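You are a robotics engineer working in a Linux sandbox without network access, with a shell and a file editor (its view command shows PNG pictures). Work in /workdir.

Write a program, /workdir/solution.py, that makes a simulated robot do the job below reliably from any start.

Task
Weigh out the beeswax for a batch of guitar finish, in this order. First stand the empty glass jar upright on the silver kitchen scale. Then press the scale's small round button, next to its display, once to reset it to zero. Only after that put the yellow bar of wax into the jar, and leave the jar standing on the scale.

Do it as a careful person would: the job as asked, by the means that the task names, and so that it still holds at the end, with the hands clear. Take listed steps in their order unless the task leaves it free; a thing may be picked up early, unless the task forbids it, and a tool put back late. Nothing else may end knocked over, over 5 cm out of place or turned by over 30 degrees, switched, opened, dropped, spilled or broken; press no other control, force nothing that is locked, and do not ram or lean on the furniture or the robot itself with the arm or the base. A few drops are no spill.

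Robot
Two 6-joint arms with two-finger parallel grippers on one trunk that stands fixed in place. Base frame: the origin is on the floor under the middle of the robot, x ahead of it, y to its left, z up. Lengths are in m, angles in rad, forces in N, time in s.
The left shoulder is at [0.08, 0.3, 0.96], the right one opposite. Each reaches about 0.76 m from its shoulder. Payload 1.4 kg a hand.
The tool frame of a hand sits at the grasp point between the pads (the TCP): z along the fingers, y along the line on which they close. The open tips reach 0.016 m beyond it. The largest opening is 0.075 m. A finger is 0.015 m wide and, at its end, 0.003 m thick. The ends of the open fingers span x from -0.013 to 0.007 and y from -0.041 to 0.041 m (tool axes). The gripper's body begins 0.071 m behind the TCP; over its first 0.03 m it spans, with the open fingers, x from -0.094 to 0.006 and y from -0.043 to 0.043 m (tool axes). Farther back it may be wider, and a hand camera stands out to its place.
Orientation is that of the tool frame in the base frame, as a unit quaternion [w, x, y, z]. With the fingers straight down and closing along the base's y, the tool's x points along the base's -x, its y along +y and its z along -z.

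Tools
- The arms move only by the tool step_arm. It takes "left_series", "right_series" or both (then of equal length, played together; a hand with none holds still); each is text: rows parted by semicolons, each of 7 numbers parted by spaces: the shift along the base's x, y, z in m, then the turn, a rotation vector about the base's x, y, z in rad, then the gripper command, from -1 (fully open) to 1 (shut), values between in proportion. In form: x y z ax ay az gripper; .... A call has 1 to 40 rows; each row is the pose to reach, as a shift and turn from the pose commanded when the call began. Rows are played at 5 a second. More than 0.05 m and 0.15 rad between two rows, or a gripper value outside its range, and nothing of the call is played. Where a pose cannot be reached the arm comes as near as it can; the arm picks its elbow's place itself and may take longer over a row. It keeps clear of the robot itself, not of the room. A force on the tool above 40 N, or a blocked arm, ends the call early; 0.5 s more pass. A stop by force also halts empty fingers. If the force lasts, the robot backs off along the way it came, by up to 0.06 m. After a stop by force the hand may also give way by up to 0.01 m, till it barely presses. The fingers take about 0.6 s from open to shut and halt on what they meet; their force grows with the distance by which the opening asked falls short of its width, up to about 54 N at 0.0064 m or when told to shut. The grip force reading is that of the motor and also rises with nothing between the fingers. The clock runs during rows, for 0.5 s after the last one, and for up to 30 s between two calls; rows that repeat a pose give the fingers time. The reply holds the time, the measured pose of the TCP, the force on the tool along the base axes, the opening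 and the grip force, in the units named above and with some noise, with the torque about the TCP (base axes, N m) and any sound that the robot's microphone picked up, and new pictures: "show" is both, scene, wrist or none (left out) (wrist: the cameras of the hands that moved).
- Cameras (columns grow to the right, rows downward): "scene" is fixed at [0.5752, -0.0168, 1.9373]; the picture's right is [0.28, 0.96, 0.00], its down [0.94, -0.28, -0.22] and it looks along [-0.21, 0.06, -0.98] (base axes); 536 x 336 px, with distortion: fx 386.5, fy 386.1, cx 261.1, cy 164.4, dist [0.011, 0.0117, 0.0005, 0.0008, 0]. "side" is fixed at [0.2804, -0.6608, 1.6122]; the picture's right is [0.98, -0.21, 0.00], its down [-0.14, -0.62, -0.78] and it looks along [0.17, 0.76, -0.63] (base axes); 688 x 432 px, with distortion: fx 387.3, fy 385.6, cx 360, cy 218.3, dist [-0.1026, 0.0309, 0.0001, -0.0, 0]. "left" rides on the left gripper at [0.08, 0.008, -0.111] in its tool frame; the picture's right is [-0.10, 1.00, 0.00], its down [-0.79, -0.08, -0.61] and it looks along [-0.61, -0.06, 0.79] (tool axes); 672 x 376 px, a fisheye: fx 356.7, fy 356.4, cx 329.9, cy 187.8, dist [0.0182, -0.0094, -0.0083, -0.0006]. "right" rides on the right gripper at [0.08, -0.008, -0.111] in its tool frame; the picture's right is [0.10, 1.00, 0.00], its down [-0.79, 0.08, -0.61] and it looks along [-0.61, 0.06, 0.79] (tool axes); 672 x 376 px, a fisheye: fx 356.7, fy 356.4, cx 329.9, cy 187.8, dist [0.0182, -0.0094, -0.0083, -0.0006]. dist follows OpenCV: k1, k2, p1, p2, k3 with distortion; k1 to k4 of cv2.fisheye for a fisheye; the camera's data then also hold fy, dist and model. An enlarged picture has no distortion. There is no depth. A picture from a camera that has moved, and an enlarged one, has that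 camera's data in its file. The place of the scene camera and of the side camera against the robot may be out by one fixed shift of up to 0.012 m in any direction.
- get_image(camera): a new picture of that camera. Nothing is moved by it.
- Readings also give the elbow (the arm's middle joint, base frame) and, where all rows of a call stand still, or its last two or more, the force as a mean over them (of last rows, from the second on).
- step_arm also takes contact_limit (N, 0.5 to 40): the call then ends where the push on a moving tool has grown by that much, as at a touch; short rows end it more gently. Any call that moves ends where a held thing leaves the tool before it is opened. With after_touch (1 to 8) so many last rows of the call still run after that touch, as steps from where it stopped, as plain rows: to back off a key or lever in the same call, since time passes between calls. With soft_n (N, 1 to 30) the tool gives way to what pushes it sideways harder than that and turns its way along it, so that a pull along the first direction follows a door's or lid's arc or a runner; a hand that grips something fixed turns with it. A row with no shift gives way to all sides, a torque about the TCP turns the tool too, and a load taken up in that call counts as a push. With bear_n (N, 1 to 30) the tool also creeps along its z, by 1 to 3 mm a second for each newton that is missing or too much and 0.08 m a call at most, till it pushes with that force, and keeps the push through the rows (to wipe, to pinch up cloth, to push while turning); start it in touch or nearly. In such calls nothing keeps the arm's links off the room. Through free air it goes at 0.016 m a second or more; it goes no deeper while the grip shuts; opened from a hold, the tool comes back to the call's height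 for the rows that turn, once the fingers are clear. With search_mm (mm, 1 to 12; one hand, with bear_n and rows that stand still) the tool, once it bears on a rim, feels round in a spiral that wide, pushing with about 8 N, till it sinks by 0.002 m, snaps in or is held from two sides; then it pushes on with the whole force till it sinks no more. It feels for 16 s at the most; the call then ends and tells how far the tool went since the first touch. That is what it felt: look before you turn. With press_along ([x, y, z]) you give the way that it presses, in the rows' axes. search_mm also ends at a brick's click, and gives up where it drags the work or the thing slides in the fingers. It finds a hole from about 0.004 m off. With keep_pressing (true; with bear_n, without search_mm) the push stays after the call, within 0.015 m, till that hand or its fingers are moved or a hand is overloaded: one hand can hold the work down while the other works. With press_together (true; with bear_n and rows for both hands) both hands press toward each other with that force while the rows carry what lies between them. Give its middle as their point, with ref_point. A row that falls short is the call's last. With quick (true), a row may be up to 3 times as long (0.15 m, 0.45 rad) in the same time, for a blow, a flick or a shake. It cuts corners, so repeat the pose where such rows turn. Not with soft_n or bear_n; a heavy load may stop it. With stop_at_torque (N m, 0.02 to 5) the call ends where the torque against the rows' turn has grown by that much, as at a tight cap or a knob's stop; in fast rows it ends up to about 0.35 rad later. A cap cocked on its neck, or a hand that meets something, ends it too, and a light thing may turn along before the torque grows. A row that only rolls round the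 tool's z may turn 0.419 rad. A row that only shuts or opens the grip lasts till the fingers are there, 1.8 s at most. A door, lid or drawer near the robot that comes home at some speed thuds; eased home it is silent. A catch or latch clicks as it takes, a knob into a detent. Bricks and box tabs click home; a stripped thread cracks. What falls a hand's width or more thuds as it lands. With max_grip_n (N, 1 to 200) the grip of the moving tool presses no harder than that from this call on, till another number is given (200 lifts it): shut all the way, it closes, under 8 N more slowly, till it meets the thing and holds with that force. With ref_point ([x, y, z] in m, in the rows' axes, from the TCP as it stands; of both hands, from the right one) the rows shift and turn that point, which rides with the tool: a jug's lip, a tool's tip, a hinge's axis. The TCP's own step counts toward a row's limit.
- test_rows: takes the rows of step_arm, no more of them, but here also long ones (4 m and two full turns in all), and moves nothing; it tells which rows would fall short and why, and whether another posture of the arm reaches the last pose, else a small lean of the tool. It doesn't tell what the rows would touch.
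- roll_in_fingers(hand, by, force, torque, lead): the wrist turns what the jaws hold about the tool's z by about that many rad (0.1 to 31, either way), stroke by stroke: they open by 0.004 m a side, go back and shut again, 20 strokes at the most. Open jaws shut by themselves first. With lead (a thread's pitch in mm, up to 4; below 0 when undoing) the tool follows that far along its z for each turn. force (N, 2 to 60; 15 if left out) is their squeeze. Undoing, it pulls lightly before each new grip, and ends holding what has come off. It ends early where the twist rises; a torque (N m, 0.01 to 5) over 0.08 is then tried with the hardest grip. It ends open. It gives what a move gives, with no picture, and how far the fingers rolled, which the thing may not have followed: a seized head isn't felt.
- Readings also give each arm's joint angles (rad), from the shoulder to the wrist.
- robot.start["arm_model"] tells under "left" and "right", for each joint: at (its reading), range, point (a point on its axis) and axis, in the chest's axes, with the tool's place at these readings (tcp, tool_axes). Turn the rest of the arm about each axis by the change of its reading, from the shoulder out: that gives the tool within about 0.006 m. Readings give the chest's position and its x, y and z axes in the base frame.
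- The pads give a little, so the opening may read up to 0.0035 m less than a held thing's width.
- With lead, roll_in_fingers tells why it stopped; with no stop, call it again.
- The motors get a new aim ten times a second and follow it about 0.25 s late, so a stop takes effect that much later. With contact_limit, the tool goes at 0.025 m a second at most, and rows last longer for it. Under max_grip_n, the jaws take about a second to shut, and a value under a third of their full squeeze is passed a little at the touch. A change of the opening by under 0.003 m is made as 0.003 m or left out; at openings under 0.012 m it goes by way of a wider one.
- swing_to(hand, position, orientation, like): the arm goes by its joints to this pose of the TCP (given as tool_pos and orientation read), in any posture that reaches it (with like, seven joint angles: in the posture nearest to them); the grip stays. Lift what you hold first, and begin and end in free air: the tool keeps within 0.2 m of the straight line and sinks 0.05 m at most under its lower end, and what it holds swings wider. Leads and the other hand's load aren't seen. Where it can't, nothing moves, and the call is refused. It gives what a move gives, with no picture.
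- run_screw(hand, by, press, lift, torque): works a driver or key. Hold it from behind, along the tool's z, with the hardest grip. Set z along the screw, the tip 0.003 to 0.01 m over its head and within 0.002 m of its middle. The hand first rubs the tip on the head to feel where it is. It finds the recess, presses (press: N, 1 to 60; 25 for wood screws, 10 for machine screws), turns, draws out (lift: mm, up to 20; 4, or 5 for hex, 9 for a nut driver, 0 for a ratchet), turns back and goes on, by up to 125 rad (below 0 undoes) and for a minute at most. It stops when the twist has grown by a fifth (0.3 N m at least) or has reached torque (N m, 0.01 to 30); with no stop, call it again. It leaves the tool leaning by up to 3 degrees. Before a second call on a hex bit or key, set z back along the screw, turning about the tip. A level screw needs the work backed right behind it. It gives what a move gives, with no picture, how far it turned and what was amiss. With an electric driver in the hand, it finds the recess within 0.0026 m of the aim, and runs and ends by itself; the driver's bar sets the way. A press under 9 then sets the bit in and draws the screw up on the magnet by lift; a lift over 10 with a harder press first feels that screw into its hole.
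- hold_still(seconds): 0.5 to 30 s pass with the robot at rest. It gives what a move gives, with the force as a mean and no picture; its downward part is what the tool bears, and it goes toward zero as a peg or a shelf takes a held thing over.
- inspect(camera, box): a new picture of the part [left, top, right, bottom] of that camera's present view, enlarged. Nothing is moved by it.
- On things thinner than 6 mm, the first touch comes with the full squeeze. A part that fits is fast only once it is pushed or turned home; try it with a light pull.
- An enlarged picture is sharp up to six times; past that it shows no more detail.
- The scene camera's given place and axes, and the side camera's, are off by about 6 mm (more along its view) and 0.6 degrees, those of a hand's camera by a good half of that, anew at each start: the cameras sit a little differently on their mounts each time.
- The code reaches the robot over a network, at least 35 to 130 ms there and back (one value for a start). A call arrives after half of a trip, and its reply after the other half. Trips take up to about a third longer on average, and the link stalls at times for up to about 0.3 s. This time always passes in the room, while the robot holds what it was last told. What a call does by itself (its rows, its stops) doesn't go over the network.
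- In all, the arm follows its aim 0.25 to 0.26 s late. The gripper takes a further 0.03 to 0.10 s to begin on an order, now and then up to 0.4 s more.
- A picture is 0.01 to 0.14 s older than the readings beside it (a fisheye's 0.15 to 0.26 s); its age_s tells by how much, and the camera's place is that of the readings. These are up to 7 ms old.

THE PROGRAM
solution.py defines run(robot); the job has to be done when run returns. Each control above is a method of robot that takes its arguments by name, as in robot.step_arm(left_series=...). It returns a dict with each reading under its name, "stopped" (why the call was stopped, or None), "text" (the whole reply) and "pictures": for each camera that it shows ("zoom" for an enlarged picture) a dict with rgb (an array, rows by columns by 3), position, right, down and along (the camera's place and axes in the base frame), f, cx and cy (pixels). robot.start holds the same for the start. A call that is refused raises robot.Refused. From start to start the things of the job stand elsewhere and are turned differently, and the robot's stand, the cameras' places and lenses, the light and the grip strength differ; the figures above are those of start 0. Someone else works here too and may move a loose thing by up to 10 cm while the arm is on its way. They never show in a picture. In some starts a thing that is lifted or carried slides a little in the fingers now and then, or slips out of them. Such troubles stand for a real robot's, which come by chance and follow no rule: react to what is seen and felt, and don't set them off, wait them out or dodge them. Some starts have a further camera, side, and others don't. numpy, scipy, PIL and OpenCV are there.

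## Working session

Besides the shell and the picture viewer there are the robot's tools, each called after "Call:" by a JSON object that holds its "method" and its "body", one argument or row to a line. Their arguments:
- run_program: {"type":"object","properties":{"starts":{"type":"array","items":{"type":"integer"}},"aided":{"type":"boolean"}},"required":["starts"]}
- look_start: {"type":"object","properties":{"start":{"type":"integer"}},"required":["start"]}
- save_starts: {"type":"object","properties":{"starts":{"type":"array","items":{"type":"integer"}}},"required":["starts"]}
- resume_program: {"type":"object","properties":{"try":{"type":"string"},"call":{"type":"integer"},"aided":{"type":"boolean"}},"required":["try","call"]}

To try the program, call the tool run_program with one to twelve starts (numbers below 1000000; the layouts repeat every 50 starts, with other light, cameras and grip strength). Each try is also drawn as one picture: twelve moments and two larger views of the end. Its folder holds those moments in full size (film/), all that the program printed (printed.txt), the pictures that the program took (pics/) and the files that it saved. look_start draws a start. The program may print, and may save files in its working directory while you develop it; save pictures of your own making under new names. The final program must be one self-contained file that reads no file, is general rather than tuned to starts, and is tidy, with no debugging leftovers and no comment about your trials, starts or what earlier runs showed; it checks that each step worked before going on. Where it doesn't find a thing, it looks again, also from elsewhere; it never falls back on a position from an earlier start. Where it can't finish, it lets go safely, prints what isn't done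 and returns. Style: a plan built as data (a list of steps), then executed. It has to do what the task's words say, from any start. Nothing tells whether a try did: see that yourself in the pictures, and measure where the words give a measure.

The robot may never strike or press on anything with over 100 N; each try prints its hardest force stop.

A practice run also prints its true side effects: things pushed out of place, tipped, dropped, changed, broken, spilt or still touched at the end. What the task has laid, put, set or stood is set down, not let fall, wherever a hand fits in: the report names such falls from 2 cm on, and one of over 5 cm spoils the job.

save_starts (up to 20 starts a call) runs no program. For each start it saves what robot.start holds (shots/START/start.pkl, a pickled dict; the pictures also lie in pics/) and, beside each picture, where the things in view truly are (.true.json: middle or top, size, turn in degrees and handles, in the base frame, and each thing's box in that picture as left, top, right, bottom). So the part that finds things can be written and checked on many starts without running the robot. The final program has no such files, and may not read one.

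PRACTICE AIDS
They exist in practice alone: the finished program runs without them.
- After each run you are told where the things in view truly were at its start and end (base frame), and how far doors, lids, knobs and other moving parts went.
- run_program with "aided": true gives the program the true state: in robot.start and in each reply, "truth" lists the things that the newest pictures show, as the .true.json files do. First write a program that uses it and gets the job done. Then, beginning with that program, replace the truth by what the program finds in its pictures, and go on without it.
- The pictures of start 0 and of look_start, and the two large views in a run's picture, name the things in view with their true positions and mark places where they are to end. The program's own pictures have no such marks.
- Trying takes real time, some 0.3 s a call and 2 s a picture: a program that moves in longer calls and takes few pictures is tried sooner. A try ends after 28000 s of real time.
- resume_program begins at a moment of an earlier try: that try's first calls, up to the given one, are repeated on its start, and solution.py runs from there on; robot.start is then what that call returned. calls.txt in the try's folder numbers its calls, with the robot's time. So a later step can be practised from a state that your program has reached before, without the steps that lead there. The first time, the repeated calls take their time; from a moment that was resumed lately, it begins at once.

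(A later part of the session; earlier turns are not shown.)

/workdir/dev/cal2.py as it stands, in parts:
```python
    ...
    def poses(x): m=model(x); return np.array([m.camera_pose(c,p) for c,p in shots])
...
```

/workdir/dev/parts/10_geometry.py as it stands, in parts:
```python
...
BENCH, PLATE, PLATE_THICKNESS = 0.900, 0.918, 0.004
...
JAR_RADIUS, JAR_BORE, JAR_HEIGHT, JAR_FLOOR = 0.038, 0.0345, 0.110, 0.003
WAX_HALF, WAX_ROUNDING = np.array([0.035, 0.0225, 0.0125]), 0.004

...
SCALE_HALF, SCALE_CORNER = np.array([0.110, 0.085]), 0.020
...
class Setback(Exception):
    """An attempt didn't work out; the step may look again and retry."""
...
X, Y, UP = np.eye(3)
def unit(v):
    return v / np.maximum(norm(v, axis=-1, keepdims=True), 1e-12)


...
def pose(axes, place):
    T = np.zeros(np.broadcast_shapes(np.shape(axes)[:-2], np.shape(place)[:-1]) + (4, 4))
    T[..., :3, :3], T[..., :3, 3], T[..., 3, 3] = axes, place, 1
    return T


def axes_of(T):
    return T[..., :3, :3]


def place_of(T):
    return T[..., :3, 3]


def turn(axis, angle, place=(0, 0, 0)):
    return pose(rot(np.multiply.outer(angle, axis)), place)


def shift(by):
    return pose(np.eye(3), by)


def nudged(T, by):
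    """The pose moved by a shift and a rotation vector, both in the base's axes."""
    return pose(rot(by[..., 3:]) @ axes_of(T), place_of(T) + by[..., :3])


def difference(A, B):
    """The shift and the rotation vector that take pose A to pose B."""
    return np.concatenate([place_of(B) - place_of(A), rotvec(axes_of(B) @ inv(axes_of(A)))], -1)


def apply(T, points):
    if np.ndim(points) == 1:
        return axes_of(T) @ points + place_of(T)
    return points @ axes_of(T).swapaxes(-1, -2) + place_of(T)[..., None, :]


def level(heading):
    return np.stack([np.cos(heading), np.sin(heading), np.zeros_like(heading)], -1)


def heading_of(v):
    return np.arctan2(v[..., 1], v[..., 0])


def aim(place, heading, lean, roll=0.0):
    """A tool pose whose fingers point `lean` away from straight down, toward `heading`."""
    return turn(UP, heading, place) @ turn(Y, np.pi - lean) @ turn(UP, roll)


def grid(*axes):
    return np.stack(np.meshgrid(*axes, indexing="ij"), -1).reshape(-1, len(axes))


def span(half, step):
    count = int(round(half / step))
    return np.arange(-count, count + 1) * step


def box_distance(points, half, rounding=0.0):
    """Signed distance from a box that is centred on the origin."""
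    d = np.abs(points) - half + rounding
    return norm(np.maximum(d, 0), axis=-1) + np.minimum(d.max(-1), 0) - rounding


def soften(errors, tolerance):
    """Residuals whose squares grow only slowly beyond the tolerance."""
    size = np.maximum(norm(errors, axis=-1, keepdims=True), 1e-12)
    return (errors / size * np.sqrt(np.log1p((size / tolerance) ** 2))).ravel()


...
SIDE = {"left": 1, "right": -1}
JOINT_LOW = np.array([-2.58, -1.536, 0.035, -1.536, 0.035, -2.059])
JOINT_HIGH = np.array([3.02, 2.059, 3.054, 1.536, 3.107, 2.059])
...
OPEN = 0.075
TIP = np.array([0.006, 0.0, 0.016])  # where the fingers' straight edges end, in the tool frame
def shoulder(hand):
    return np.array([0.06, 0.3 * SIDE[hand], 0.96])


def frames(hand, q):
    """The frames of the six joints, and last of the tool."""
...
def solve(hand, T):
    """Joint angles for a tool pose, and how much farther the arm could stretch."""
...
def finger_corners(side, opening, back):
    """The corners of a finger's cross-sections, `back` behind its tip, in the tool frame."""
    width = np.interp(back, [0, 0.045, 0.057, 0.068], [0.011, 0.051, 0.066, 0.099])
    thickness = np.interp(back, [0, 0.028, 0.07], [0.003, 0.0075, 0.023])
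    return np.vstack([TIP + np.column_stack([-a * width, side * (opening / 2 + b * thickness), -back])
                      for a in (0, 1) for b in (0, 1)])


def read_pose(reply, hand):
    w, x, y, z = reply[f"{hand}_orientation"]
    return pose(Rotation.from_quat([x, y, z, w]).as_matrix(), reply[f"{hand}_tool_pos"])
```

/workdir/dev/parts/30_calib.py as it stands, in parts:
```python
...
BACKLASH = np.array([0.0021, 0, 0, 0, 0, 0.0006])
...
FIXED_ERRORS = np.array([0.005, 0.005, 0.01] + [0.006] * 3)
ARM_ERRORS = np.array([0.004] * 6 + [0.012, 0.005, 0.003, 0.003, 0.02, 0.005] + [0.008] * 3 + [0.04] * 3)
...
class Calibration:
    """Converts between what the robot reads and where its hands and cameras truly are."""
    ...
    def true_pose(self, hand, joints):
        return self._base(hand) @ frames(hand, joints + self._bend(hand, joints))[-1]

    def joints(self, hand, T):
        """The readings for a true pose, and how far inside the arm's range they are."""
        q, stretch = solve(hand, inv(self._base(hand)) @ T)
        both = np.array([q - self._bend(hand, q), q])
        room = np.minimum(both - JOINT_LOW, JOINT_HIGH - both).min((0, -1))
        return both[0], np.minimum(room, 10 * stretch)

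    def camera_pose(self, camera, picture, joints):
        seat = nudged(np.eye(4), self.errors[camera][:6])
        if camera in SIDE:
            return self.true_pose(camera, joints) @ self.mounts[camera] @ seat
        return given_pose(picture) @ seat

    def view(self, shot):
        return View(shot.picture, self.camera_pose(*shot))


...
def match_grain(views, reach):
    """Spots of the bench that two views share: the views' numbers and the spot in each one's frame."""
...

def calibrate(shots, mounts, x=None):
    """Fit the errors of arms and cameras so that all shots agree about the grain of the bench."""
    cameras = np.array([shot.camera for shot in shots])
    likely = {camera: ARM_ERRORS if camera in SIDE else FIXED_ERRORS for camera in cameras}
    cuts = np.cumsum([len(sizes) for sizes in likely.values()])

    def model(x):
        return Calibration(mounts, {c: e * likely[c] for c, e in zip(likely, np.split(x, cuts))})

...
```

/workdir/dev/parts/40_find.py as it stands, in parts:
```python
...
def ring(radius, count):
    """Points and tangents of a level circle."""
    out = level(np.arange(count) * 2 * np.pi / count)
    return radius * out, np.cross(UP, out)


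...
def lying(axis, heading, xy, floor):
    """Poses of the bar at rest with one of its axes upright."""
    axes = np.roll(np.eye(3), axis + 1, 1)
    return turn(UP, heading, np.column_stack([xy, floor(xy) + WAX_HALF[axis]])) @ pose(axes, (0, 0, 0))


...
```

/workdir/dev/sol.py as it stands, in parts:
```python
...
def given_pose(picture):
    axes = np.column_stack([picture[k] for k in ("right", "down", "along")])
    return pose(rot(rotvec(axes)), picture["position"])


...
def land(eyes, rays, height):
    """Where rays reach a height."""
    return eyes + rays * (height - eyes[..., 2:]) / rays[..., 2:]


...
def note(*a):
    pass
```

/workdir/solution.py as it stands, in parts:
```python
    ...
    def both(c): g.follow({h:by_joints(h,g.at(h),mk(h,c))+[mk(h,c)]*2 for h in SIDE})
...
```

View /workdir/view/a.png

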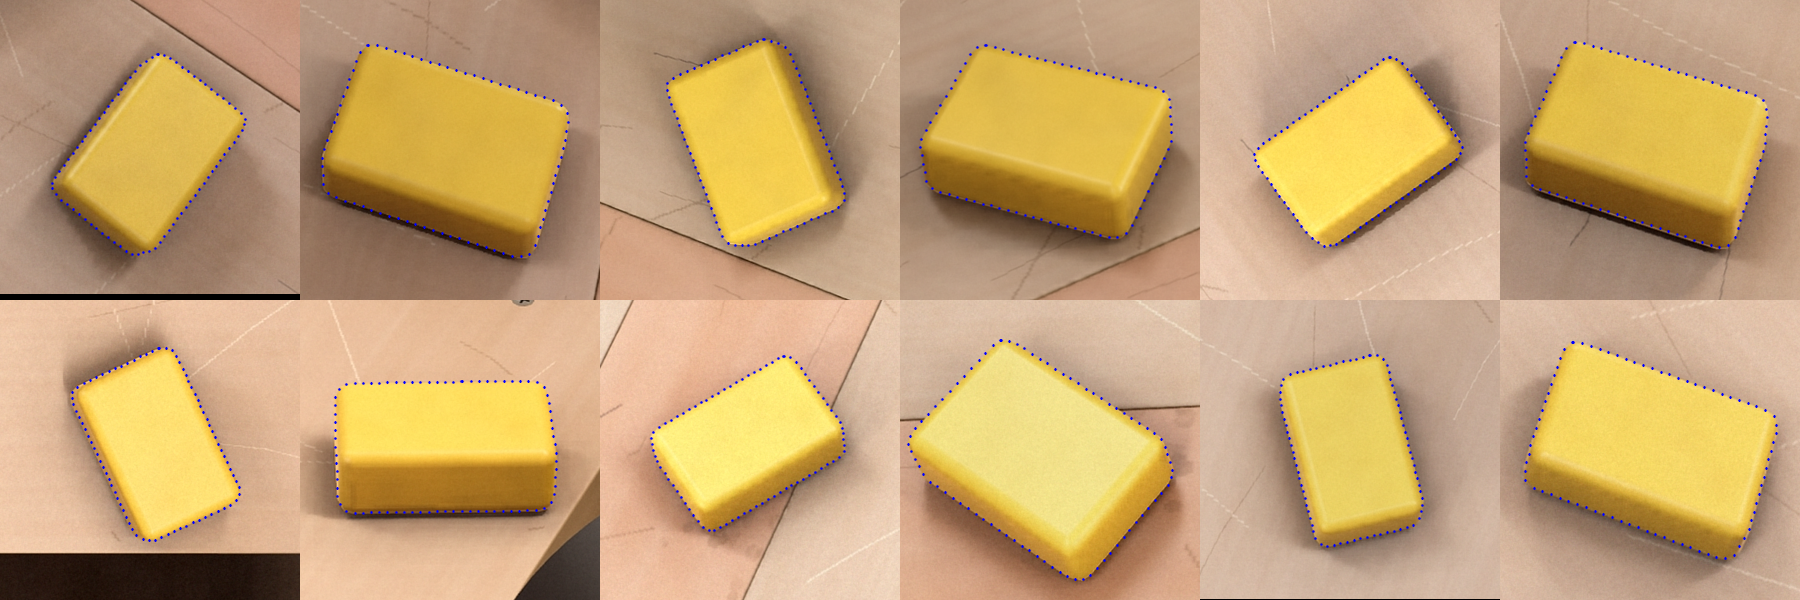

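```bash
cd /workdir/dev && sed -i 's/np.array(\[0.035, 0.0225, 0.0125\]), 0.004/np.array([0.035, 0.0225, 0.0125]), 0.0055/' parts/10_geometry.py && python - <<'E'
s=open('parts/30_calib.py').read()
a=s.index('def calibrate(')
s=s[:a]+'''def calibrate(shots, mounts):
    """Fit the errors of arms and cameras so that all shots agree about the grain of the bench.

    Returns the calibration, and the spots that are thereby known to be part of the bench top.
    """
    cameras = np.array([shot.camera for shot in shots])
    likely = {shot.camera: ARM_ERRORS if shot.camera in SIDE else FIXED_ERRORS for shot in shots}
    owners = np.repeat(list(likely), [len(sizes) for sizes in likely.values()])

    def model(x):
        return Calibration(mounts, {camera: x[owners == camera] * likely[camera] for camera in likely})

    def landings(x):
        guess, T = model(x), np.empty((len(shots), 4, 4))
        for camera in likely:
            own = [shot for shot in shots if shot.camera == camera]
            T[cameras == camera] = guess.camera_pose(camera, own[0].picture, np.array([s.joints for s in own]))
        return land(place_of(T)[numbers], np.einsum("nkij,nkj->nki", axes_of(T)[numbers], spots), BENCH)[..., :2]

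    def residuals(x, tolerance):
        return np.append(soften(np.diff(landings(x), axis=1), tolerance), x)

    x, lost = np.zeros(len(owners)), list(SIDE)
    for wrist in [(0, 0, 0), *grid([1.5, -1.5], [1, -1], [0])]:
        for hand in lost:
            x[owners == hand] = np.append(np.zeros(len(ARM_ERRORS) - 3), wrist)
        for reach, tolerances in ((64, (0.02, 0.005, 0.0015)), (32, (0.005, 0.001)), (10, (0.0005,))):
            numbers, spots = match_grain([model(x).view(shot) for shot in shots], reach)
            for tolerance in tolerances:
                x = least_squares(residuals, x, args=(tolerance,), ftol=1e-4, max_nfev=15).x
        met = landings(x)
        agreed = norm(met[:, 0] - met[:, 1], axis=1) < 0.001
        sound = np.bincount(numbers[agreed].ravel(), minlength=len(shots)) >= 8
        lost = [hand for hand in SIDE if sound[cameras == hand].mean() < 0.6]
        note("calibration", len(numbers), 1000 * np.median(norm(met[:, 0] - met[:, 1], axis=1)), np.bincount(numbers[agreed].ravel()), x)
        if not lost:
            confirmed, counts = np.unique(met[agreed, 0], axis=0, return_counts=True)
            return model(x), confirmed[counts >= 2]
    raise Setback("the cameras don't agree about the bench")


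'''
open('parts/30_calib.py','w').write(s)
E
cat > parts/50_rig.py <<'E'
# ------------------------------------------------------------------------------ the robot

BRISK, CALM, GENTLE = (0.035, 0.1), (0.02, 0.07), (0.006, 0.04)  # shift and turn per row
GRIP_FORCE = 35


def straight(A, B, count):
    return nudged(A, np.outer(np.linspace(0, 1, count), difference(A, B)))


def sizes(steps):
    """The lengths of the shift and of the turn in pose differences."""
    return norm(np.reshape(steps, (*np.shape(steps)[:-1], 2, 3)), axis=-1)


def paced(hand, joints, pace):
    """Rows of joint angles along a path, as far apart as the pace allows."""
    def spread(path, marks, count):
        return np.column_stack([np.interp(np.linspace(0, marks[-1], count), marks, q) for q in path.T])

    dense = spread(joints, np.arange(len(joints)), 200)
    tools = frames(hand, dense)[-1]
    rows = np.append(0, np.cumsum((sizes(difference(tools[:-1], tools[1:])) / pace).max(1) + 1e-6))
    return spread(dense, rows, int(rows[-1]) + 2)[1:]


class Rig:
    """The arms and cameras, addressed by their true poses."""

    def __init__(self, robot):
        self.robot, self.reply, self.cameras = robot, robot.start, robot.start["pictures"]
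        self.ordered = {hand: self._read(hand) for hand in SIDE}
        self.driven = dict(self.ordered)  # the joint angles behind the gears' backlash
        self.jaws = {hand: self.opening(hand) for hand in SIDE}
        self.model = Calibration({hand: inv(read_pose(self.reply, hand)) @ given_pose(self.cameras[hand])
                                  for hand in SIDE})

    def _read(self, hand):
        return solve(hand, read_pose(self.reply, hand))[0]

    def at(self, hand):
        return self.model.true_pose(hand, self.driven[hand])

    def opening(self, hand):
        return self.reply[f"{hand}_grip_width"]

    def _series(self, hand, joints):
        tools = frames(hand, joints)[-1]
        rows = difference(frames(hand, self.ordered[hand])[-1], tools)
        grip = np.clip(1 - 2 * self.jaws[hand] / OPEN, -1, 1)
        return ";".join(" ".join(f"{v:.5f}" for v in [*row, grip]) for row in rows)

    def play(self, orders, **options):
        """Play rows of joint angles, for one hand or both."""
        length = max(map(len, orders.values()))
        for numbers in np.array_split(np.arange(length), (length + 39) // 40):
            parts = {hand: np.take(rows, numbers, 0, mode="clip") for hand, rows in orders.items()}
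            series = {f"{hand}_series": self._series(hand, part) for hand, part in parts.items()}
            self.reply = self.robot.step_arm(**series, **options)
            note("call", self.reply, orders, options)
            trouble = self.reply["stopped"] or next((key for key in self.reply if "out of reach" in key), None)
            for hand in SIDE:
                read = self._read(hand)
                self.driven[hand] = np.clip(self.driven[hand], read - BACKLASH, read + BACKLASH)
                if hand in parts:
                    self.ordered[hand] = read if trouble else parts[hand][-1]
            if trouble:
                raise Setback(f"a move ended early ({trouble})")

    def follow(self, paths, pace, **options):
        self.play({hand: paced(hand, np.vstack([self.ordered[hand], self.model.joints(hand, path)[0]]), pace)
                   for hand, path in paths.items()}, **options)

    def settle(self, hand, goal, within=0.0012):
        """Order more and more until the soft joints have got there. Returns the distance left."""
        for _ in range(6):
            note("settle", difference(self.at(hand), goal) * ([1000] * 3 + [57.3] * 3))
            if (sizes(difference(self.at(hand), goal)) < (within, 15 * within)).all():
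                break
            more = np.clip(0.6 * (self.model.joints(hand, goal)[0] - self.driven[hand]), -0.008, 0.008)
            self.play({hand: [np.clip(self.ordered[hand] + more, JOINT_LOW, JOINT_HIGH)]})
        return norm(place_of(goal) - place_of(self.at(hand)))

    def pause(self, *hands, rows=2, **options):
        self.play({hand: [self.ordered[hand]] * rows for hand in hands}, **options)

    def set_jaws(self, hand, opening):
        self.jaws[hand] = opening
        self.pause(hand, rows=4, max_grip_n=GRIP_FORCE)

    def enlarge(self, camera, box):
        picture = self.robot.inspect(camera=camera, box=[int(v) for v in box])["pictures"]["zoom"]
        return Shot(camera, picture, self.driven.get(camera))

    def close_ups(self, point, radius, cameras):
        """Enlarged shots of what lies around a point, from those cameras that face it."""
        shots = []
        for camera in cameras:
            lens = self.cameras[camera]
            seen = apply(inv(self.model.camera_pose(camera, lens, self.driven.get(camera))), point)
            angle = np.arctan2(norm(seen[:2]), seen[2])
            out = angle if lens.get("model") == "fisheye" else np.tan(angle)
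            out *= 1 + lens.get("dist", [0])[0] * out ** 2
            middle = lens["f"] * out * unit(seen[:2]) + [lens["cx"], lens["cy"]]
            half = lens["f"] * np.arctan2(radius, norm(seen) if camera in SIDE else seen[2])
            low, high = np.maximum(middle - half, 0), np.minimum(middle + half, np.shape(lens["rgb"])[1::-1])
            if angle < 1.1 and (high - low > 0.7 * half).all():
                shots.append(self.enlarge(camera, [*low, *high]))
        return shots

    def views(self, point, radius):
        return [self.model.view(shot) for shot in self.close_ups(point, radius, self.cameras)]


E
cat > parts/60_plan.py <<'E'
# ------------------------------------------------------------------------------ planning

LEAST_ROOM, LEAST_GAP, TRAVEL_GAP = 0.05, 0.0025, 0.014

# Ways to take a thing, as tool poses in its frame: where to close, and how it then sits in the jaws.
Grasps = namedtuple("Grasps", "takes holds costs width opening")
Goals = namedtuple("Goals", "poses costs hover release")
Carry = namedtuple("Carry", "cost hand take hold width opening")


def hand_shape(opening):
    """Balls (middles in the tool frame, radii) that cover the fingers, the gripper and its camera."""
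    parts = [(finger_corners(side, opening, np.linspace(0, 0.068, 14)), 0.0) for side in (-1, 1)]
    parts += [(grid([-0.075, -0.045, -0.012], [-0.03, 0.03], [-0.078]), 0.028),
              (grid([-0.044], [0], [-0.12, -0.17]), 0.045), (grid([0.01, 0.05, 0.089], [0], [-0.122]), 0.022)]
    return np.vstack([p for p, _ in parts]), np.concatenate([np.full(len(p), r) for p, r in parts])


def scale_distance(points):
    return box_distance(points + 0.02 * UP, np.append(SCALE_HALF, 0.02))


def jar_distance(points):
    section = np.stack([norm(points[..., :2], axis=-1) - JAR_BORE, points[..., 2]], -1)
    half = np.array([JAR_RADIUS - JAR_BORE, JAR_HEIGHT]) / 2
    return box_distance(section - half, half)


def wax_distance(points):
    return box_distance(points, WAX_HALF)


Thing = namedtuple("Thing", "find middle radius distance surface")
THINGS = {
    "scale": Thing(find_scale, np.zeros(3), 0.14, scale_distance, None),
    "jar": Thing(find_jar, JAR_HEIGHT / 2 * UP, 0.07, jar_distance,
                 np.vstack([ring(JAR_RADIUS, 12)[0] + z * UP for z in (0, JAR_HEIGHT)])),
    "wax": Thing(find_wax, np.zeros(3), 0.05, wax_distance,
                 grid(span(1, 0.125), [-1, 0, 1], [-1, 1]) * (WAX_HALF - 0.001)),
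}


class Scene:
    """Where the things were last seen, and what the arms can do among them."""

    def __init__(self, model, bench_spots):
        self.model, self.poses = model, {}
        outline = cv2.convexHull(np.float32(bench_spots))
        spots = grid(np.arange(0.3, 0.62, 0.025), span(0.45, 0.025))
        inside = np.array([cv2.pointPolygonTest(outline, tuple(spot), True) for spot in spots])
        self.spots, self.spot_room = spots[inside > 0.02], inside[inside > 0.02]

    def floor(self, xy):
        """The height of what a thing would stand on."""
        points = np.column_stack([xy, np.full(len(xy), BENCH)])
        return np.where(scale_distance(apply(inv(self.poses["scale"]), points)) < 0, PLATE, BENCH)

    def distance(self, points, without):
        """From points to the nearest thing, leaving one out."""
        return np.min([THINGS[name].distance(apply(inv(T), points))
                       for name, T in self.poses.items() if name != without], 0)

    def gap(self, tools, shape, without=None):
        points = apply(tools, shape[0])
        return (np.minimum(self.distance(points, without), points[..., 2] - BENCH) - shape[1]).min(-1)

    def strain(self, hand, tools, opening, without=None):
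        """How awkward tool poses are: infinite where they're out of reach or would touch something."""
        room, cost = self.model.joints(hand, tools)[1], np.full(len(tools), np.inf)
        fits = room > LEAST_ROOM
        gap = np.maximum(self.gap(tools[fits], hand_shape(opening), without), 1e-6)
        cost[fits] = np.where(gap > LEAST_GAP, 0.04 / room[fits] + 0.002 / gap, np.inf)
        return cost

    def free_spots(self, name):
        """Places on the bench to put a thing for a while, with a cost for being cramped."""
        apart = self.distance(np.column_stack([self.spots, np.full(len(self.spots), PLATE)]), name)
        free = apart > 0.055
        return self.spots[free], 0.04 / self.spot_room[free] + 0.04 / apart[free]

    def best_pair(self, hand, name, holds, costs, width, goals):
        """The cheapest (cost, hold's number, goal's number) for putting a thing down."""
        totals, best = np.add.outer(costs, goals.costs), (np.inf, 0, 0)
        order = np.argsort(totals, axis=None)
        for first in range(0, len(order), 3000):
            i, j = np.unravel_index(order[first:first + 3000], totals.shape)
            if totals[i[0], j[0]] >= best[0] - 0.3:
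                break
            cost = totals[i, j] + self.strain(hand, goals.poses[j] @ holds[i], min(width + goals.release, OPEN), name)
            best = min(best, (cost.min(), i[cost.argmin()], j[cost.argmin()]))
        return best

    def best_carry(self, name, families, choices):
        """The best way to take a thing so that it can go to the first possible choice of goals."""
        for goals in choices:
            carries = []
            for hand, grasps in itertools.product(SIDE, families):
                tools = self.poses[name] @ grasps.takes.reshape(-1, 4, 4)
                costs = grasps.costs + self.strain(hand, tools, grasps.opening).reshape(grasps.costs.shape)
                cost, i, _ = self.best_pair(hand, name, grasps.holds, costs.min(1), grasps.width, goals)
                carries.append(Carry(cost, hand, grasps.takes[i, costs[i].argmin()], grasps.holds[i], *grasps[3:]))
            carry = min(carries, key=lambda c: c.cost)
            if np.isfinite(carry.cost):
                return carry
        raise Setback(f"no hand can reach the {name} where it is")

    def rise(self, hand, T, height, pivot=None):
        """A path straight up from a pose. Where reach runs out, the hand leans over about a pivot."""
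        pivot, share = place_of(T) if pivot is None else pivot, np.linspace(0, 1, 13)
        axis = unit(np.cross(place_of(T) - shoulder(hand), UP))
        paths = [turn(axis, lean * share, pivot) @ shift(np.outer(share, height * UP) - pivot) @ T
                 for lean in np.arange(0, 0.7, 0.03)]
        return max(paths, key=lambda path: min(self.model.joints(hand, path[3:])[1].min(), 0.8 * LEAST_ROOM))

    def route(self, hand, start, goal, shape, without):
        """A clear path between two poses: straight if possible, else in an arch."""
        a, b = self.model.joints(hand, np.array([start, goal]))[0]
        share = np.linspace(0, 1, 41)[:, None]
        across, arch = a + (b - a) * (1 - np.cos(np.pi * share)) / 2, np.sin(np.pi * share) * np.eye(6)[1]
        paths = [straight(start, goal, 41)]
        paths += [self.model.true_pose(hand, across - lift * arch) for lift in (0, 0.05, 0.1, 0.2, 0.3, 0.45, 0.6)]
        gaps = [min(self.gap(path[2:-2], shape, without).min(), TRAVEL_GAP)
                if self.model.joints(hand, path[2:])[1].min() > 0.02 else -1 for path in paths]
        note("route", 1000 * np.array(gaps))
        if max(gaps) < LEAST_GAP:
            raise Setback("the way is blocked")
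        return paths[np.argmax(gaps)][1:]


def jar_grasps():
    """Pinches of the wall, with the part of the fingers that crosses the rim centred on the jar."""
    heading, side, lean = grid(np.arange(0, 2 * np.pi, 0.35), [-1, 1], np.arange(0.3, 1.26, 0.05)).T
    back, front = np.tan(lean), np.tan(0.73 - lean)
    tip = 0.011 * (np.cos(lean) - np.sin(lean) * front)
    depth = np.maximum((0.028 - tip) / (back + front), 0.013)
    corner = np.column_stack([(depth * (back - front) - tip) / 2, side * JAR_BORE, JAR_HEIGHT - depth])
    holds = turn(UP, heading) @ aim(corner, 0, lean) @ shift(-TIP)
    return [Grasps(holds[:, None], holds, (lean ** 4)[:, None], 0.007, 0.03)]


def jar_goals(scene):
    """Near the middle of the plate; failing that, on the bench where the other hand can take over."""
    def standing(places, costs, hover):
        number, heading = grid(np.arange(len(places)), np.arange(24)).T
        return Goals(turn(UP, heading * np.pi / 12, places[number]), costs[number], hover, 0.02)

    offsets = grid(span(0.021, 0.007), span(0.021, 0.007), [0])
    offsets = offsets[norm(offsets, axis=1) < 0.023]
    plate = apply(scene.poses["scale"], offsets)
    filler = min(map(shoulder, SIDE), key=lambda at: norm(at - place_of(scene.poses["wax"])))
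    stretch = np.maximum(norm((plate - filler)[:, :2], axis=1) - 0.53, 0)
    spots, cramped = scene.free_spots("jar")
    spots = np.column_stack([spots, scene.floor(spots)])
    taker = min(map(shoulder, SIDE), key=lambda at: norm(at - plate[0]))
    return [standing(plate, (norm(offsets, axis=1) / 0.02) ** 2 + (stretch / 0.04) ** 2, 0.018),
            standing(spots, cramped + 30 * np.maximum(norm(spots - taker, axis=1), 0.5), 0.036)]


def wax_grasps(wax):
    """Pinches of the bar from above, across either level axis; the jaws may close a little askew."""
    upright = np.abs(wax[2, :3]).argmax()
    up, families = np.eye(3)[upright] * np.sign(wax[2, upright]), []
    for axis in sorted({0, 1, 2} - {upright}):
        axes = np.column_stack([np.cross(np.eye(3)[axis], up), np.eye(3)[axis], up])
        half = WAX_HALF @ np.abs(axes)
        depths = [0.012, 0.016] if upright == 0 else [0.016, 0.021]
        heading, lean, along, depth = grid([0, np.pi], span(1.12, 0.08), span(1, 0.5) * (half[0] - 0.01), depths).T
        tip = np.column_stack([along, 0 * along, half[2] - depth + 0.0055 * np.abs(np.sin(lean))])
        opening = min(2 * half[1] + 0.028, OPEN)
        skews = span(0.42, 0.14) if axis > 0 else np.zeros(1)
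        takes = np.stack([pose(axes, (0, 0, 0)) @ turn(UP, heading) @ aim(tip, skew, lean) @ shift(-TIP * UP)
                          for skew in skews], 1)
        costs = (along / 0.02) ** 2 + 0.02 / depth + [4, 0.5, 0][axis]
        families.append(Grasps(takes, takes[:, len(skews) // 2], np.add.outer(costs, (skews / 0.16) ** 2),
                               2 * half[1], opening))
    return families


def wax_goals(scene):
    """On end in the jar; failing that, on end on the bench; failing that, flat within easy reach."""
    def either_way_up(poses, costs, *rest):
        return Goals(np.vstack([poses, poses @ turn(Y, np.pi)]), np.tile(costs, 2), *rest)

    spots, cramped = scene.free_spots("wax")
    number, step = grid(np.arange(len(spots)), np.arange(36)).T
    xy, heading = spots[number], step * np.pi / 18
    hand = min(SIDE, key=lambda h: norm(shoulder(h) - place_of(scene.poses["wax"])))
    out = xy - shoulder(hand)[:2]
    facing = heading + np.pi * (np.cos(heading - heading_of(out)) < 0)

    on_end = lying(0, heading, xy, scene.floor)
    retake = scene.strain(hand, aim(place_of(on_end) + 0.035 * UP, facing, 0.95), 0.05, "wax")
    flat = lying(2, heading, xy, scene.floor)
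    unhandy = 10 * np.abs(norm(out, axis=1) - 0.42) + 8 * np.sin(heading - heading_of(out)) ** 2
    choices = [either_way_up(on_end, cramped[number] + retake, 0.03, 0.024),
               either_way_up(flat, cramped[number] + unhandy, 0.035, 0.024)]

    if abs(scene.poses["wax"][2, 0]) > 0.9:
        heading, aside, fall = grid(span(np.pi, np.pi / 18), span(0.006, 0.003), np.arange(0.001, 0.04, 0.003)).T
        inside = lying(0, heading, scene.poses["jar"][:2, 3] + aside[:, None] * level(heading)[:, :2],
                       lambda _: PLATE + JAR_FLOOR + fall)
        choices.insert(0, either_way_up(inside, (aside / 0.008) ** 2 + 150 * fall + 2 * (fall > 0.017), None, 0.007))
    return choices


E
python - <<'E'
import numpy as np
for axis in range(3):
    for sh in (axis+1,):
        A=np.roll(np.eye(3),sh,1); print(axis,A.tolist(),np.linalg.det(A))
E
```

```text
0 [[0.0, 1.0, 0.0], [0.0, 0.0, 1.0], [1.0, 0.0, 0.0]] 1.0
1 [[0.0, 0.0, 1.0], [1.0, 0.0, 0.0], [0.0, 1.0, 0.0]] 1.0
2 [[1.0, 0.0, 0.0], [0.0, 1.0, 0.0], [0.0, 0.0, 1.0]] 1.0
```

```bash
cd /workdir; ls dev dev/parts; cat dev/build.sh; cat dev/parts/10_geometry.py; cat dev/parts/20_view.py
```

```text
dev:
__pycache__
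ba.py
ba13.pkl
ba21.pkl
ba4.pkl
ba6.pkl
base.py
build.sh
c7_1.pkl
c7_11.pkl
c7_14.pkl
c7_15.pkl
c7_22.pkl
c7_25.pkl
c7_28.pkl
c7_5.pkl
c8.py
c8_1.pkl
c8_11.pkl
c8_14.pkl
c8_15.pkl
c8_22.pkl
c8_25.pkl
c8_28.pkl
c8_5.pkl
c9.py
cal0.pkl
cal10.pkl
cal15.pkl
cal2.pkl
cal2.py
cal3.pkl
cal3.py
cal4.py
cal5.py
cal6.py
cal7.pkl
cal7.py
cal8.pkl
cal9.pkl
d1.py
d2.py
design.py
design2.py
em.py
em2.py
f8.py
fing.py
free.pkl
glob.pkl
glob1.py
glob2.py
glob3.py
lay.py
o0.txt
old
old_calib.py
ov.py
parts
sol.py
t7.py
tcal.py
v1.py
v2.py
v3.py
v4.py
v5.py

dev/parts:
10_geometry.py
20_view.py
30_calib.py
40_find.py
50_rig.py
60_plan.py
cd /workdir/dev; cat parts/*.py > sol.py; cat >> sol.py <<'F'

def note(*a):
    pass
F
"""Weigh out beeswax: jar onto the scale, tare once, wax into the jar.

The robot first calibrates its arms and cameras on the grain of the bench. The jar is wider than the
gripper opens, so it is carried by its wall. The bar only fits into the jar lengthwise, so it is
stood on end on the bench, taken again by its top and lowered in.

Poses are 4 x 4 matrices in the base frame, and most functions also take whole stacks of them.
Lengths are in m, angles in rad, forces in N.
"""
import itertools
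from collections import defaultdict, namedtuple

import cv2
import numpy as np
from numpy.linalg import inv, norm
from scipy.optimize import least_squares
from scipy.spatial.transform import Rotation

# ------------------------------------------------------------------------------ the things

BENCH, PLATE, PLATE_THICKNESS = 0.900, 0.918, 0.004

# The jar's frame lies in the middle of its underside, the bar's in its centre.
JAR_RADIUS, JAR_BORE, JAR_HEIGHT, JAR_FLOOR = 0.038, 0.0345, 0.110, 0.003
WAX_HALF, WAX_ROUNDING = np.array([0.035, 0.0225, 0.0125]), 0.0055

# The scale's frame lies in the middle of its plate, with x pointing away from the display.
SCALE_HALF, SCALE_CORNER = np.array([0.110, 0.085]), 0.020
DISPLAY_AT, DISPLAY_HALF = np.array([-0.086, 0.0, 0.0]), np.array([0.012, 0.030])
BUTTON_AT, BUTTON_RADIUS = np.array([-0.086, -0.055, 0.003]), 0.009


class Setback(Exception):
    """An attempt didn't work out; the step may look again and retry."""


# ------------------------------------------------------------------------------ geometry

X, Y, UP = np.eye(3)


def unit(v):
    return v / np.maximum(norm(v, axis=-1, keepdims=True), 1e-12)


def rot(vector):
    return Rotation.from_rotvec(vector).as_matrix()


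def rotvec(matrix):
    return Rotation.from_matrix(matrix).as_rotvec()


def pose(axes, place):
    T = np.zeros(np.broadcast_shapes(np.shape(axes)[:-2], np.shape(place)[:-1]) + (4, 4))
    T[..., :3, :3], T[..., :3, 3], T[..., 3, 3] = axes, place, 1
    return T


def axes_of(T):
    return T[..., :3, :3]


def place_of(T):
    return T[..., :3, 3]


def turn(axis, angle, place=(0, 0, 0)):
    return pose(rot(np.multiply.outer(angle, axis)), place)


def shift(by):
    return pose(np.eye(3), by)


def nudged(T, by):
    """The pose moved by a shift and a rotation vector, both in the base's axes."""
    return pose(rot(by[..., 3:]) @ axes_of(T), place_of(T) + by[..., :3])


def difference(A, B):
    """The shift and the rotation vector that take pose A to pose B."""
    return np.concatenate([place_of(B) - place_of(A), rotvec(axes_of(B) @ inv(axes_of(A)))], -1)


def apply(T, points):
    if np.ndim(points) == 1:
        return axes_of(T) @ points + place_of(T)
    return points @ axes_of(T).swapaxes(-1, -2) + place_of(T)[..., None, :]


def level(heading):
    return np.stack([np.cos(heading), np.sin(heading), np.zeros_like(heading)], -1)


def heading_of(v):
    return np.arctan2(v[..., 1], v[..., 0])


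def aim(place, heading, lean, roll=0.0):
    """A tool pose whose fingers point `lean` away from straight down, toward `heading`."""
    return turn(UP, heading, place) @ turn(Y, np.pi - lean) @ turn(UP, roll)


def grid(*axes):
    return np.stack(np.meshgrid(*axes, indexing="ij"), -1).reshape(-1, len(axes))


def span(half, step):
    count = int(round(half / step))
    return np.arange(-count, count + 1) * step


def box_distance(points, half, rounding=0.0):
    """Signed distance from a box that is centred on the origin."""
    d = np.abs(points) - half + rounding
    return norm(np.maximum(d, 0), axis=-1) + np.minimum(d.max(-1), 0) - rounding


def soften(errors, tolerance):
    """Residuals whose squares grow only slowly beyond the tolerance."""
    size = np.maximum(norm(errors, axis=-1, keepdims=True), 1e-12)
    return (errors / size * np.sqrt(np.log1p((size / tolerance) ** 2))).ravel()


# ------------------------------------------------------------------------------ kinematics

SIDE = {"left": 1, "right": -1}
JOINT_LOW = np.array([-2.58, -1.536, 0.035, -1.536, 0.035, -2.059])
JOINT_HIGH = np.array([3.02, 2.059, 3.054, 1.536, 3.107, 2.059])
UPPER_ARM, FOREARM, WRIST = 0.264, np.array([-0.06, 0.0, 0.245]), 0.074
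SHOULDER_OUT, HAND = 0.02, np.array([0.044, 0.0, 0.1665])
OPEN = 0.075
TIP = np.array([0.006, 0.0, 0.016])  # where the fingers' straight edges end, in the tool frame


def shoulder(hand):
    return np.array([0.06, 0.3 * SIDE[hand], 0.96])


def frames(hand, q):
    """The frames of the six joints, and last of the tool."""
    s, q = SIDE[hand], np.transpose(q)
    links = [turn(UP, -s * q[0], shoulder(hand)), turn(Y, q[1], SHOULDER_OUT * X),
             turn(Y, q[2], UPPER_ARM * UP), turn(Y, q[3], FOREARM),
             turn(X, -s * (q[4] - np.pi / 2), WRIST * UP), turn(UP, -s * q[5]), shift(HAND)]
    return list(itertools.accumulate(links, np.matmul))


def solve(hand, T):
    """Joint angles for a tool pose, and how much farther the arm could stretch."""
    s, forearm = SIDE[hand], norm(FOREARM)
    wrist = apply(T, -HAND) - shoulder(hand)
    yaw = heading_of(wrist)
    R = np.moveaxis(turn(UP, -yaw) @ T, (-2, -1), (0, 1))
    pitch = np.arctan2(R[0, 2], R[2, 2]) % (2 * np.pi)
    out = norm(wrist[..., :2], axis=-1) - SHOULDER_OUT - WRIST * np.sin(pitch)
    up = wrist[..., 2] - WRIST * np.cos(pitch)
    cosine = (out ** 2 + up ** 2 - UPPER_ARM ** 2 - forearm ** 2) / (2 * UPPER_ARM * forearm)
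    bend = np.arccos(np.clip(cosine, -1, 1))
    lift = np.arctan2(out, up) - np.arctan2(np.sin(bend), UPPER_ARM / forearm + np.cos(bend))
    elbow = bend + np.arctan2(-FOREARM[0], FOREARM[2])
    q = [-s * yaw, lift, elbow, pitch - lift - elbow,
         np.pi / 2 + s * np.arcsin(np.clip(R[1, 2], -1, 1)), -s * np.arctan2(R[1, 0], R[1, 1])]
    return np.transpose(q), UPPER_ARM + forearm - np.hypot(out, up)


def levers(hand, q):
    """The lever with which the hand's weight turns each joint."""
    F = frames(hand, q)
    weight = apply(F[5], 0.08 * UP)
    return np.transpose([np.cross(weight - place_of(joint), axes_of(joint) @ axis)[..., 2]
                         for joint, axis in zip(F, [UP, Y, Y, Y, -SIDE[hand] * X, UP])])


def finger_corners(side, opening, back):
    """The corners of a finger's cross-sections, `back` behind its tip, in the tool frame."""
    width = np.interp(back, [0, 0.045, 0.057, 0.068], [0.011, 0.051, 0.066, 0.099])
    thickness = np.interp(back, [0, 0.028, 0.07], [0.003, 0.0075, 0.023])
    return np.vstack([TIP + np.column_stack([-a * width, side * (opening / 2 + b * thickness), -back])
                      for a in (0, 1) for b in (0, 1)])


def read_pose(reply, hand):
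    w, x, y, z = reply[f"{hand}_orientation"]
    return pose(Rotation.from_quat([x, y, z, w]).as_matrix(), reply[f"{hand}_tool_pos"])


# ------------------------------------------------------------------------------ pictures

Shot = namedtuple("Shot", "camera picture joints")


def given_pose(picture):
    axes = np.column_stack([picture[k] for k in ("right", "down", "along")])
    return pose(rot(rotvec(axes)), picture["position"])


def blurred(image, sigma):
    return cv2.GaussianBlur(image, (0, 0), sigma)


def sample(image, pixels):
    pixels = np.clip(pixels, -9999, 9999).astype(np.float32)
    return cv2.remap(image, pixels[..., 0], pixels[..., 1], cv2.INTER_LINEAR)


class View:
    """An enlarged (and so undistorted) picture with the pose of its camera."""

    def __init__(self, picture, T):
        self.rgb, self.T, self.eye = np.asarray(picture["rgb"], np.float32), T, place_of(T)
        self.focal, self.centre = picture["f"], np.array([picture["cx"], picture["cy"]])
        self._slopes = {}

    def project(self, points):
        d = (points - self.eye) @ axes_of(self.T)
        return d[..., :2] / np.maximum(d[..., 2:], 1e-3) * self.focal + self.centre

    def rays(self, pixels):
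        xy = (np.reshape(pixels, (-1, 2)) - self.centre) / self.focal
        return unit(np.column_stack([xy, np.ones(len(xy))])) @ axes_of(self.T).T

    def density(self, point):
        """Pixels per metre at a point."""
        return self.focal / norm(point - self.eye)

    def unfold(self, image, corner, across, down, size):
        """A flat patch of the room seen square on; `across` and `down` are one pixel's steps."""
        square = grid([0, size[0]], [0, size[1]])
        d = (corner + square @ [across, down] - self.eye) @ axes_of(self.T)
        seen = d[:, :2] / d[:, 2:] * self.focal + self.centre
        mapping = cv2.getPerspectiveTransform(np.float32(square), np.float32(seen))
        return cv2.warpPerspective(image, mapping, size, flags=cv2.INTER_LINEAR | cv2.WARP_INVERSE_MAP)

    def edge_strength(self, points, tangents, blur, faint):
        """From 0 to 1 for each point: how clearly an edge runs through it along its tangent."""
        blur = round(max(blur, 0.8), 1)
        if blur not in self._slopes:
            self._slopes[blur] = np.gradient(blurred(np.log(self.rgb + 30), blur) * np.float32(blur), axis=(1, 0))
        at = self.project(points)
        way = unit(self.project(points + 1e-4 * tangents) - at).astype(np.float32)
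        du, dv = (sample(slope, at) for slope in self._slopes[blur])
        across = norm(du * way[..., 1:] - dv * way[..., :1], axis=-1)
        along = norm(du * way[..., :1] + dv * way[..., 1:], axis=-1)
        return np.maximum(across - 2 * along, 0) / (across + faint)


def land(eyes, rays, height):
    """Where rays reach a height."""
    return eyes + rays * (height - eyes[..., 2:]) / rays[..., 2:]


def climb(score, start, steps, rounds=4):
    """Climb to the nearest peak of a score that rates many candidates at once."""
    best, moves = np.asarray(start, float), grid(*[[0, -s, s] for s in steps])
    for _ in range(rounds):
        for _ in range(8):
            scores = score(best + moves)
            best = best + moves[scores.argmax()]
            if scores.argmax() == 0:
                break
        moves = moves / 2
    return best, scores.max()


def peaks(score, candidates, count, apart):
    """The best candidates whose places lie some way apart."""
    parts = np.array_split(candidates, len(candidates) // 1000 + 1)
    scores, found = np.concatenate([score(part) for part in parts]), []
    while len(found) < count and scores.max() > -np.inf:
        found.append(candidates[scores.argmax()])
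        scores[norm(candidates[:, :2] - found[-1][:2], axis=1) < apart] = -np.inf
    return found
```

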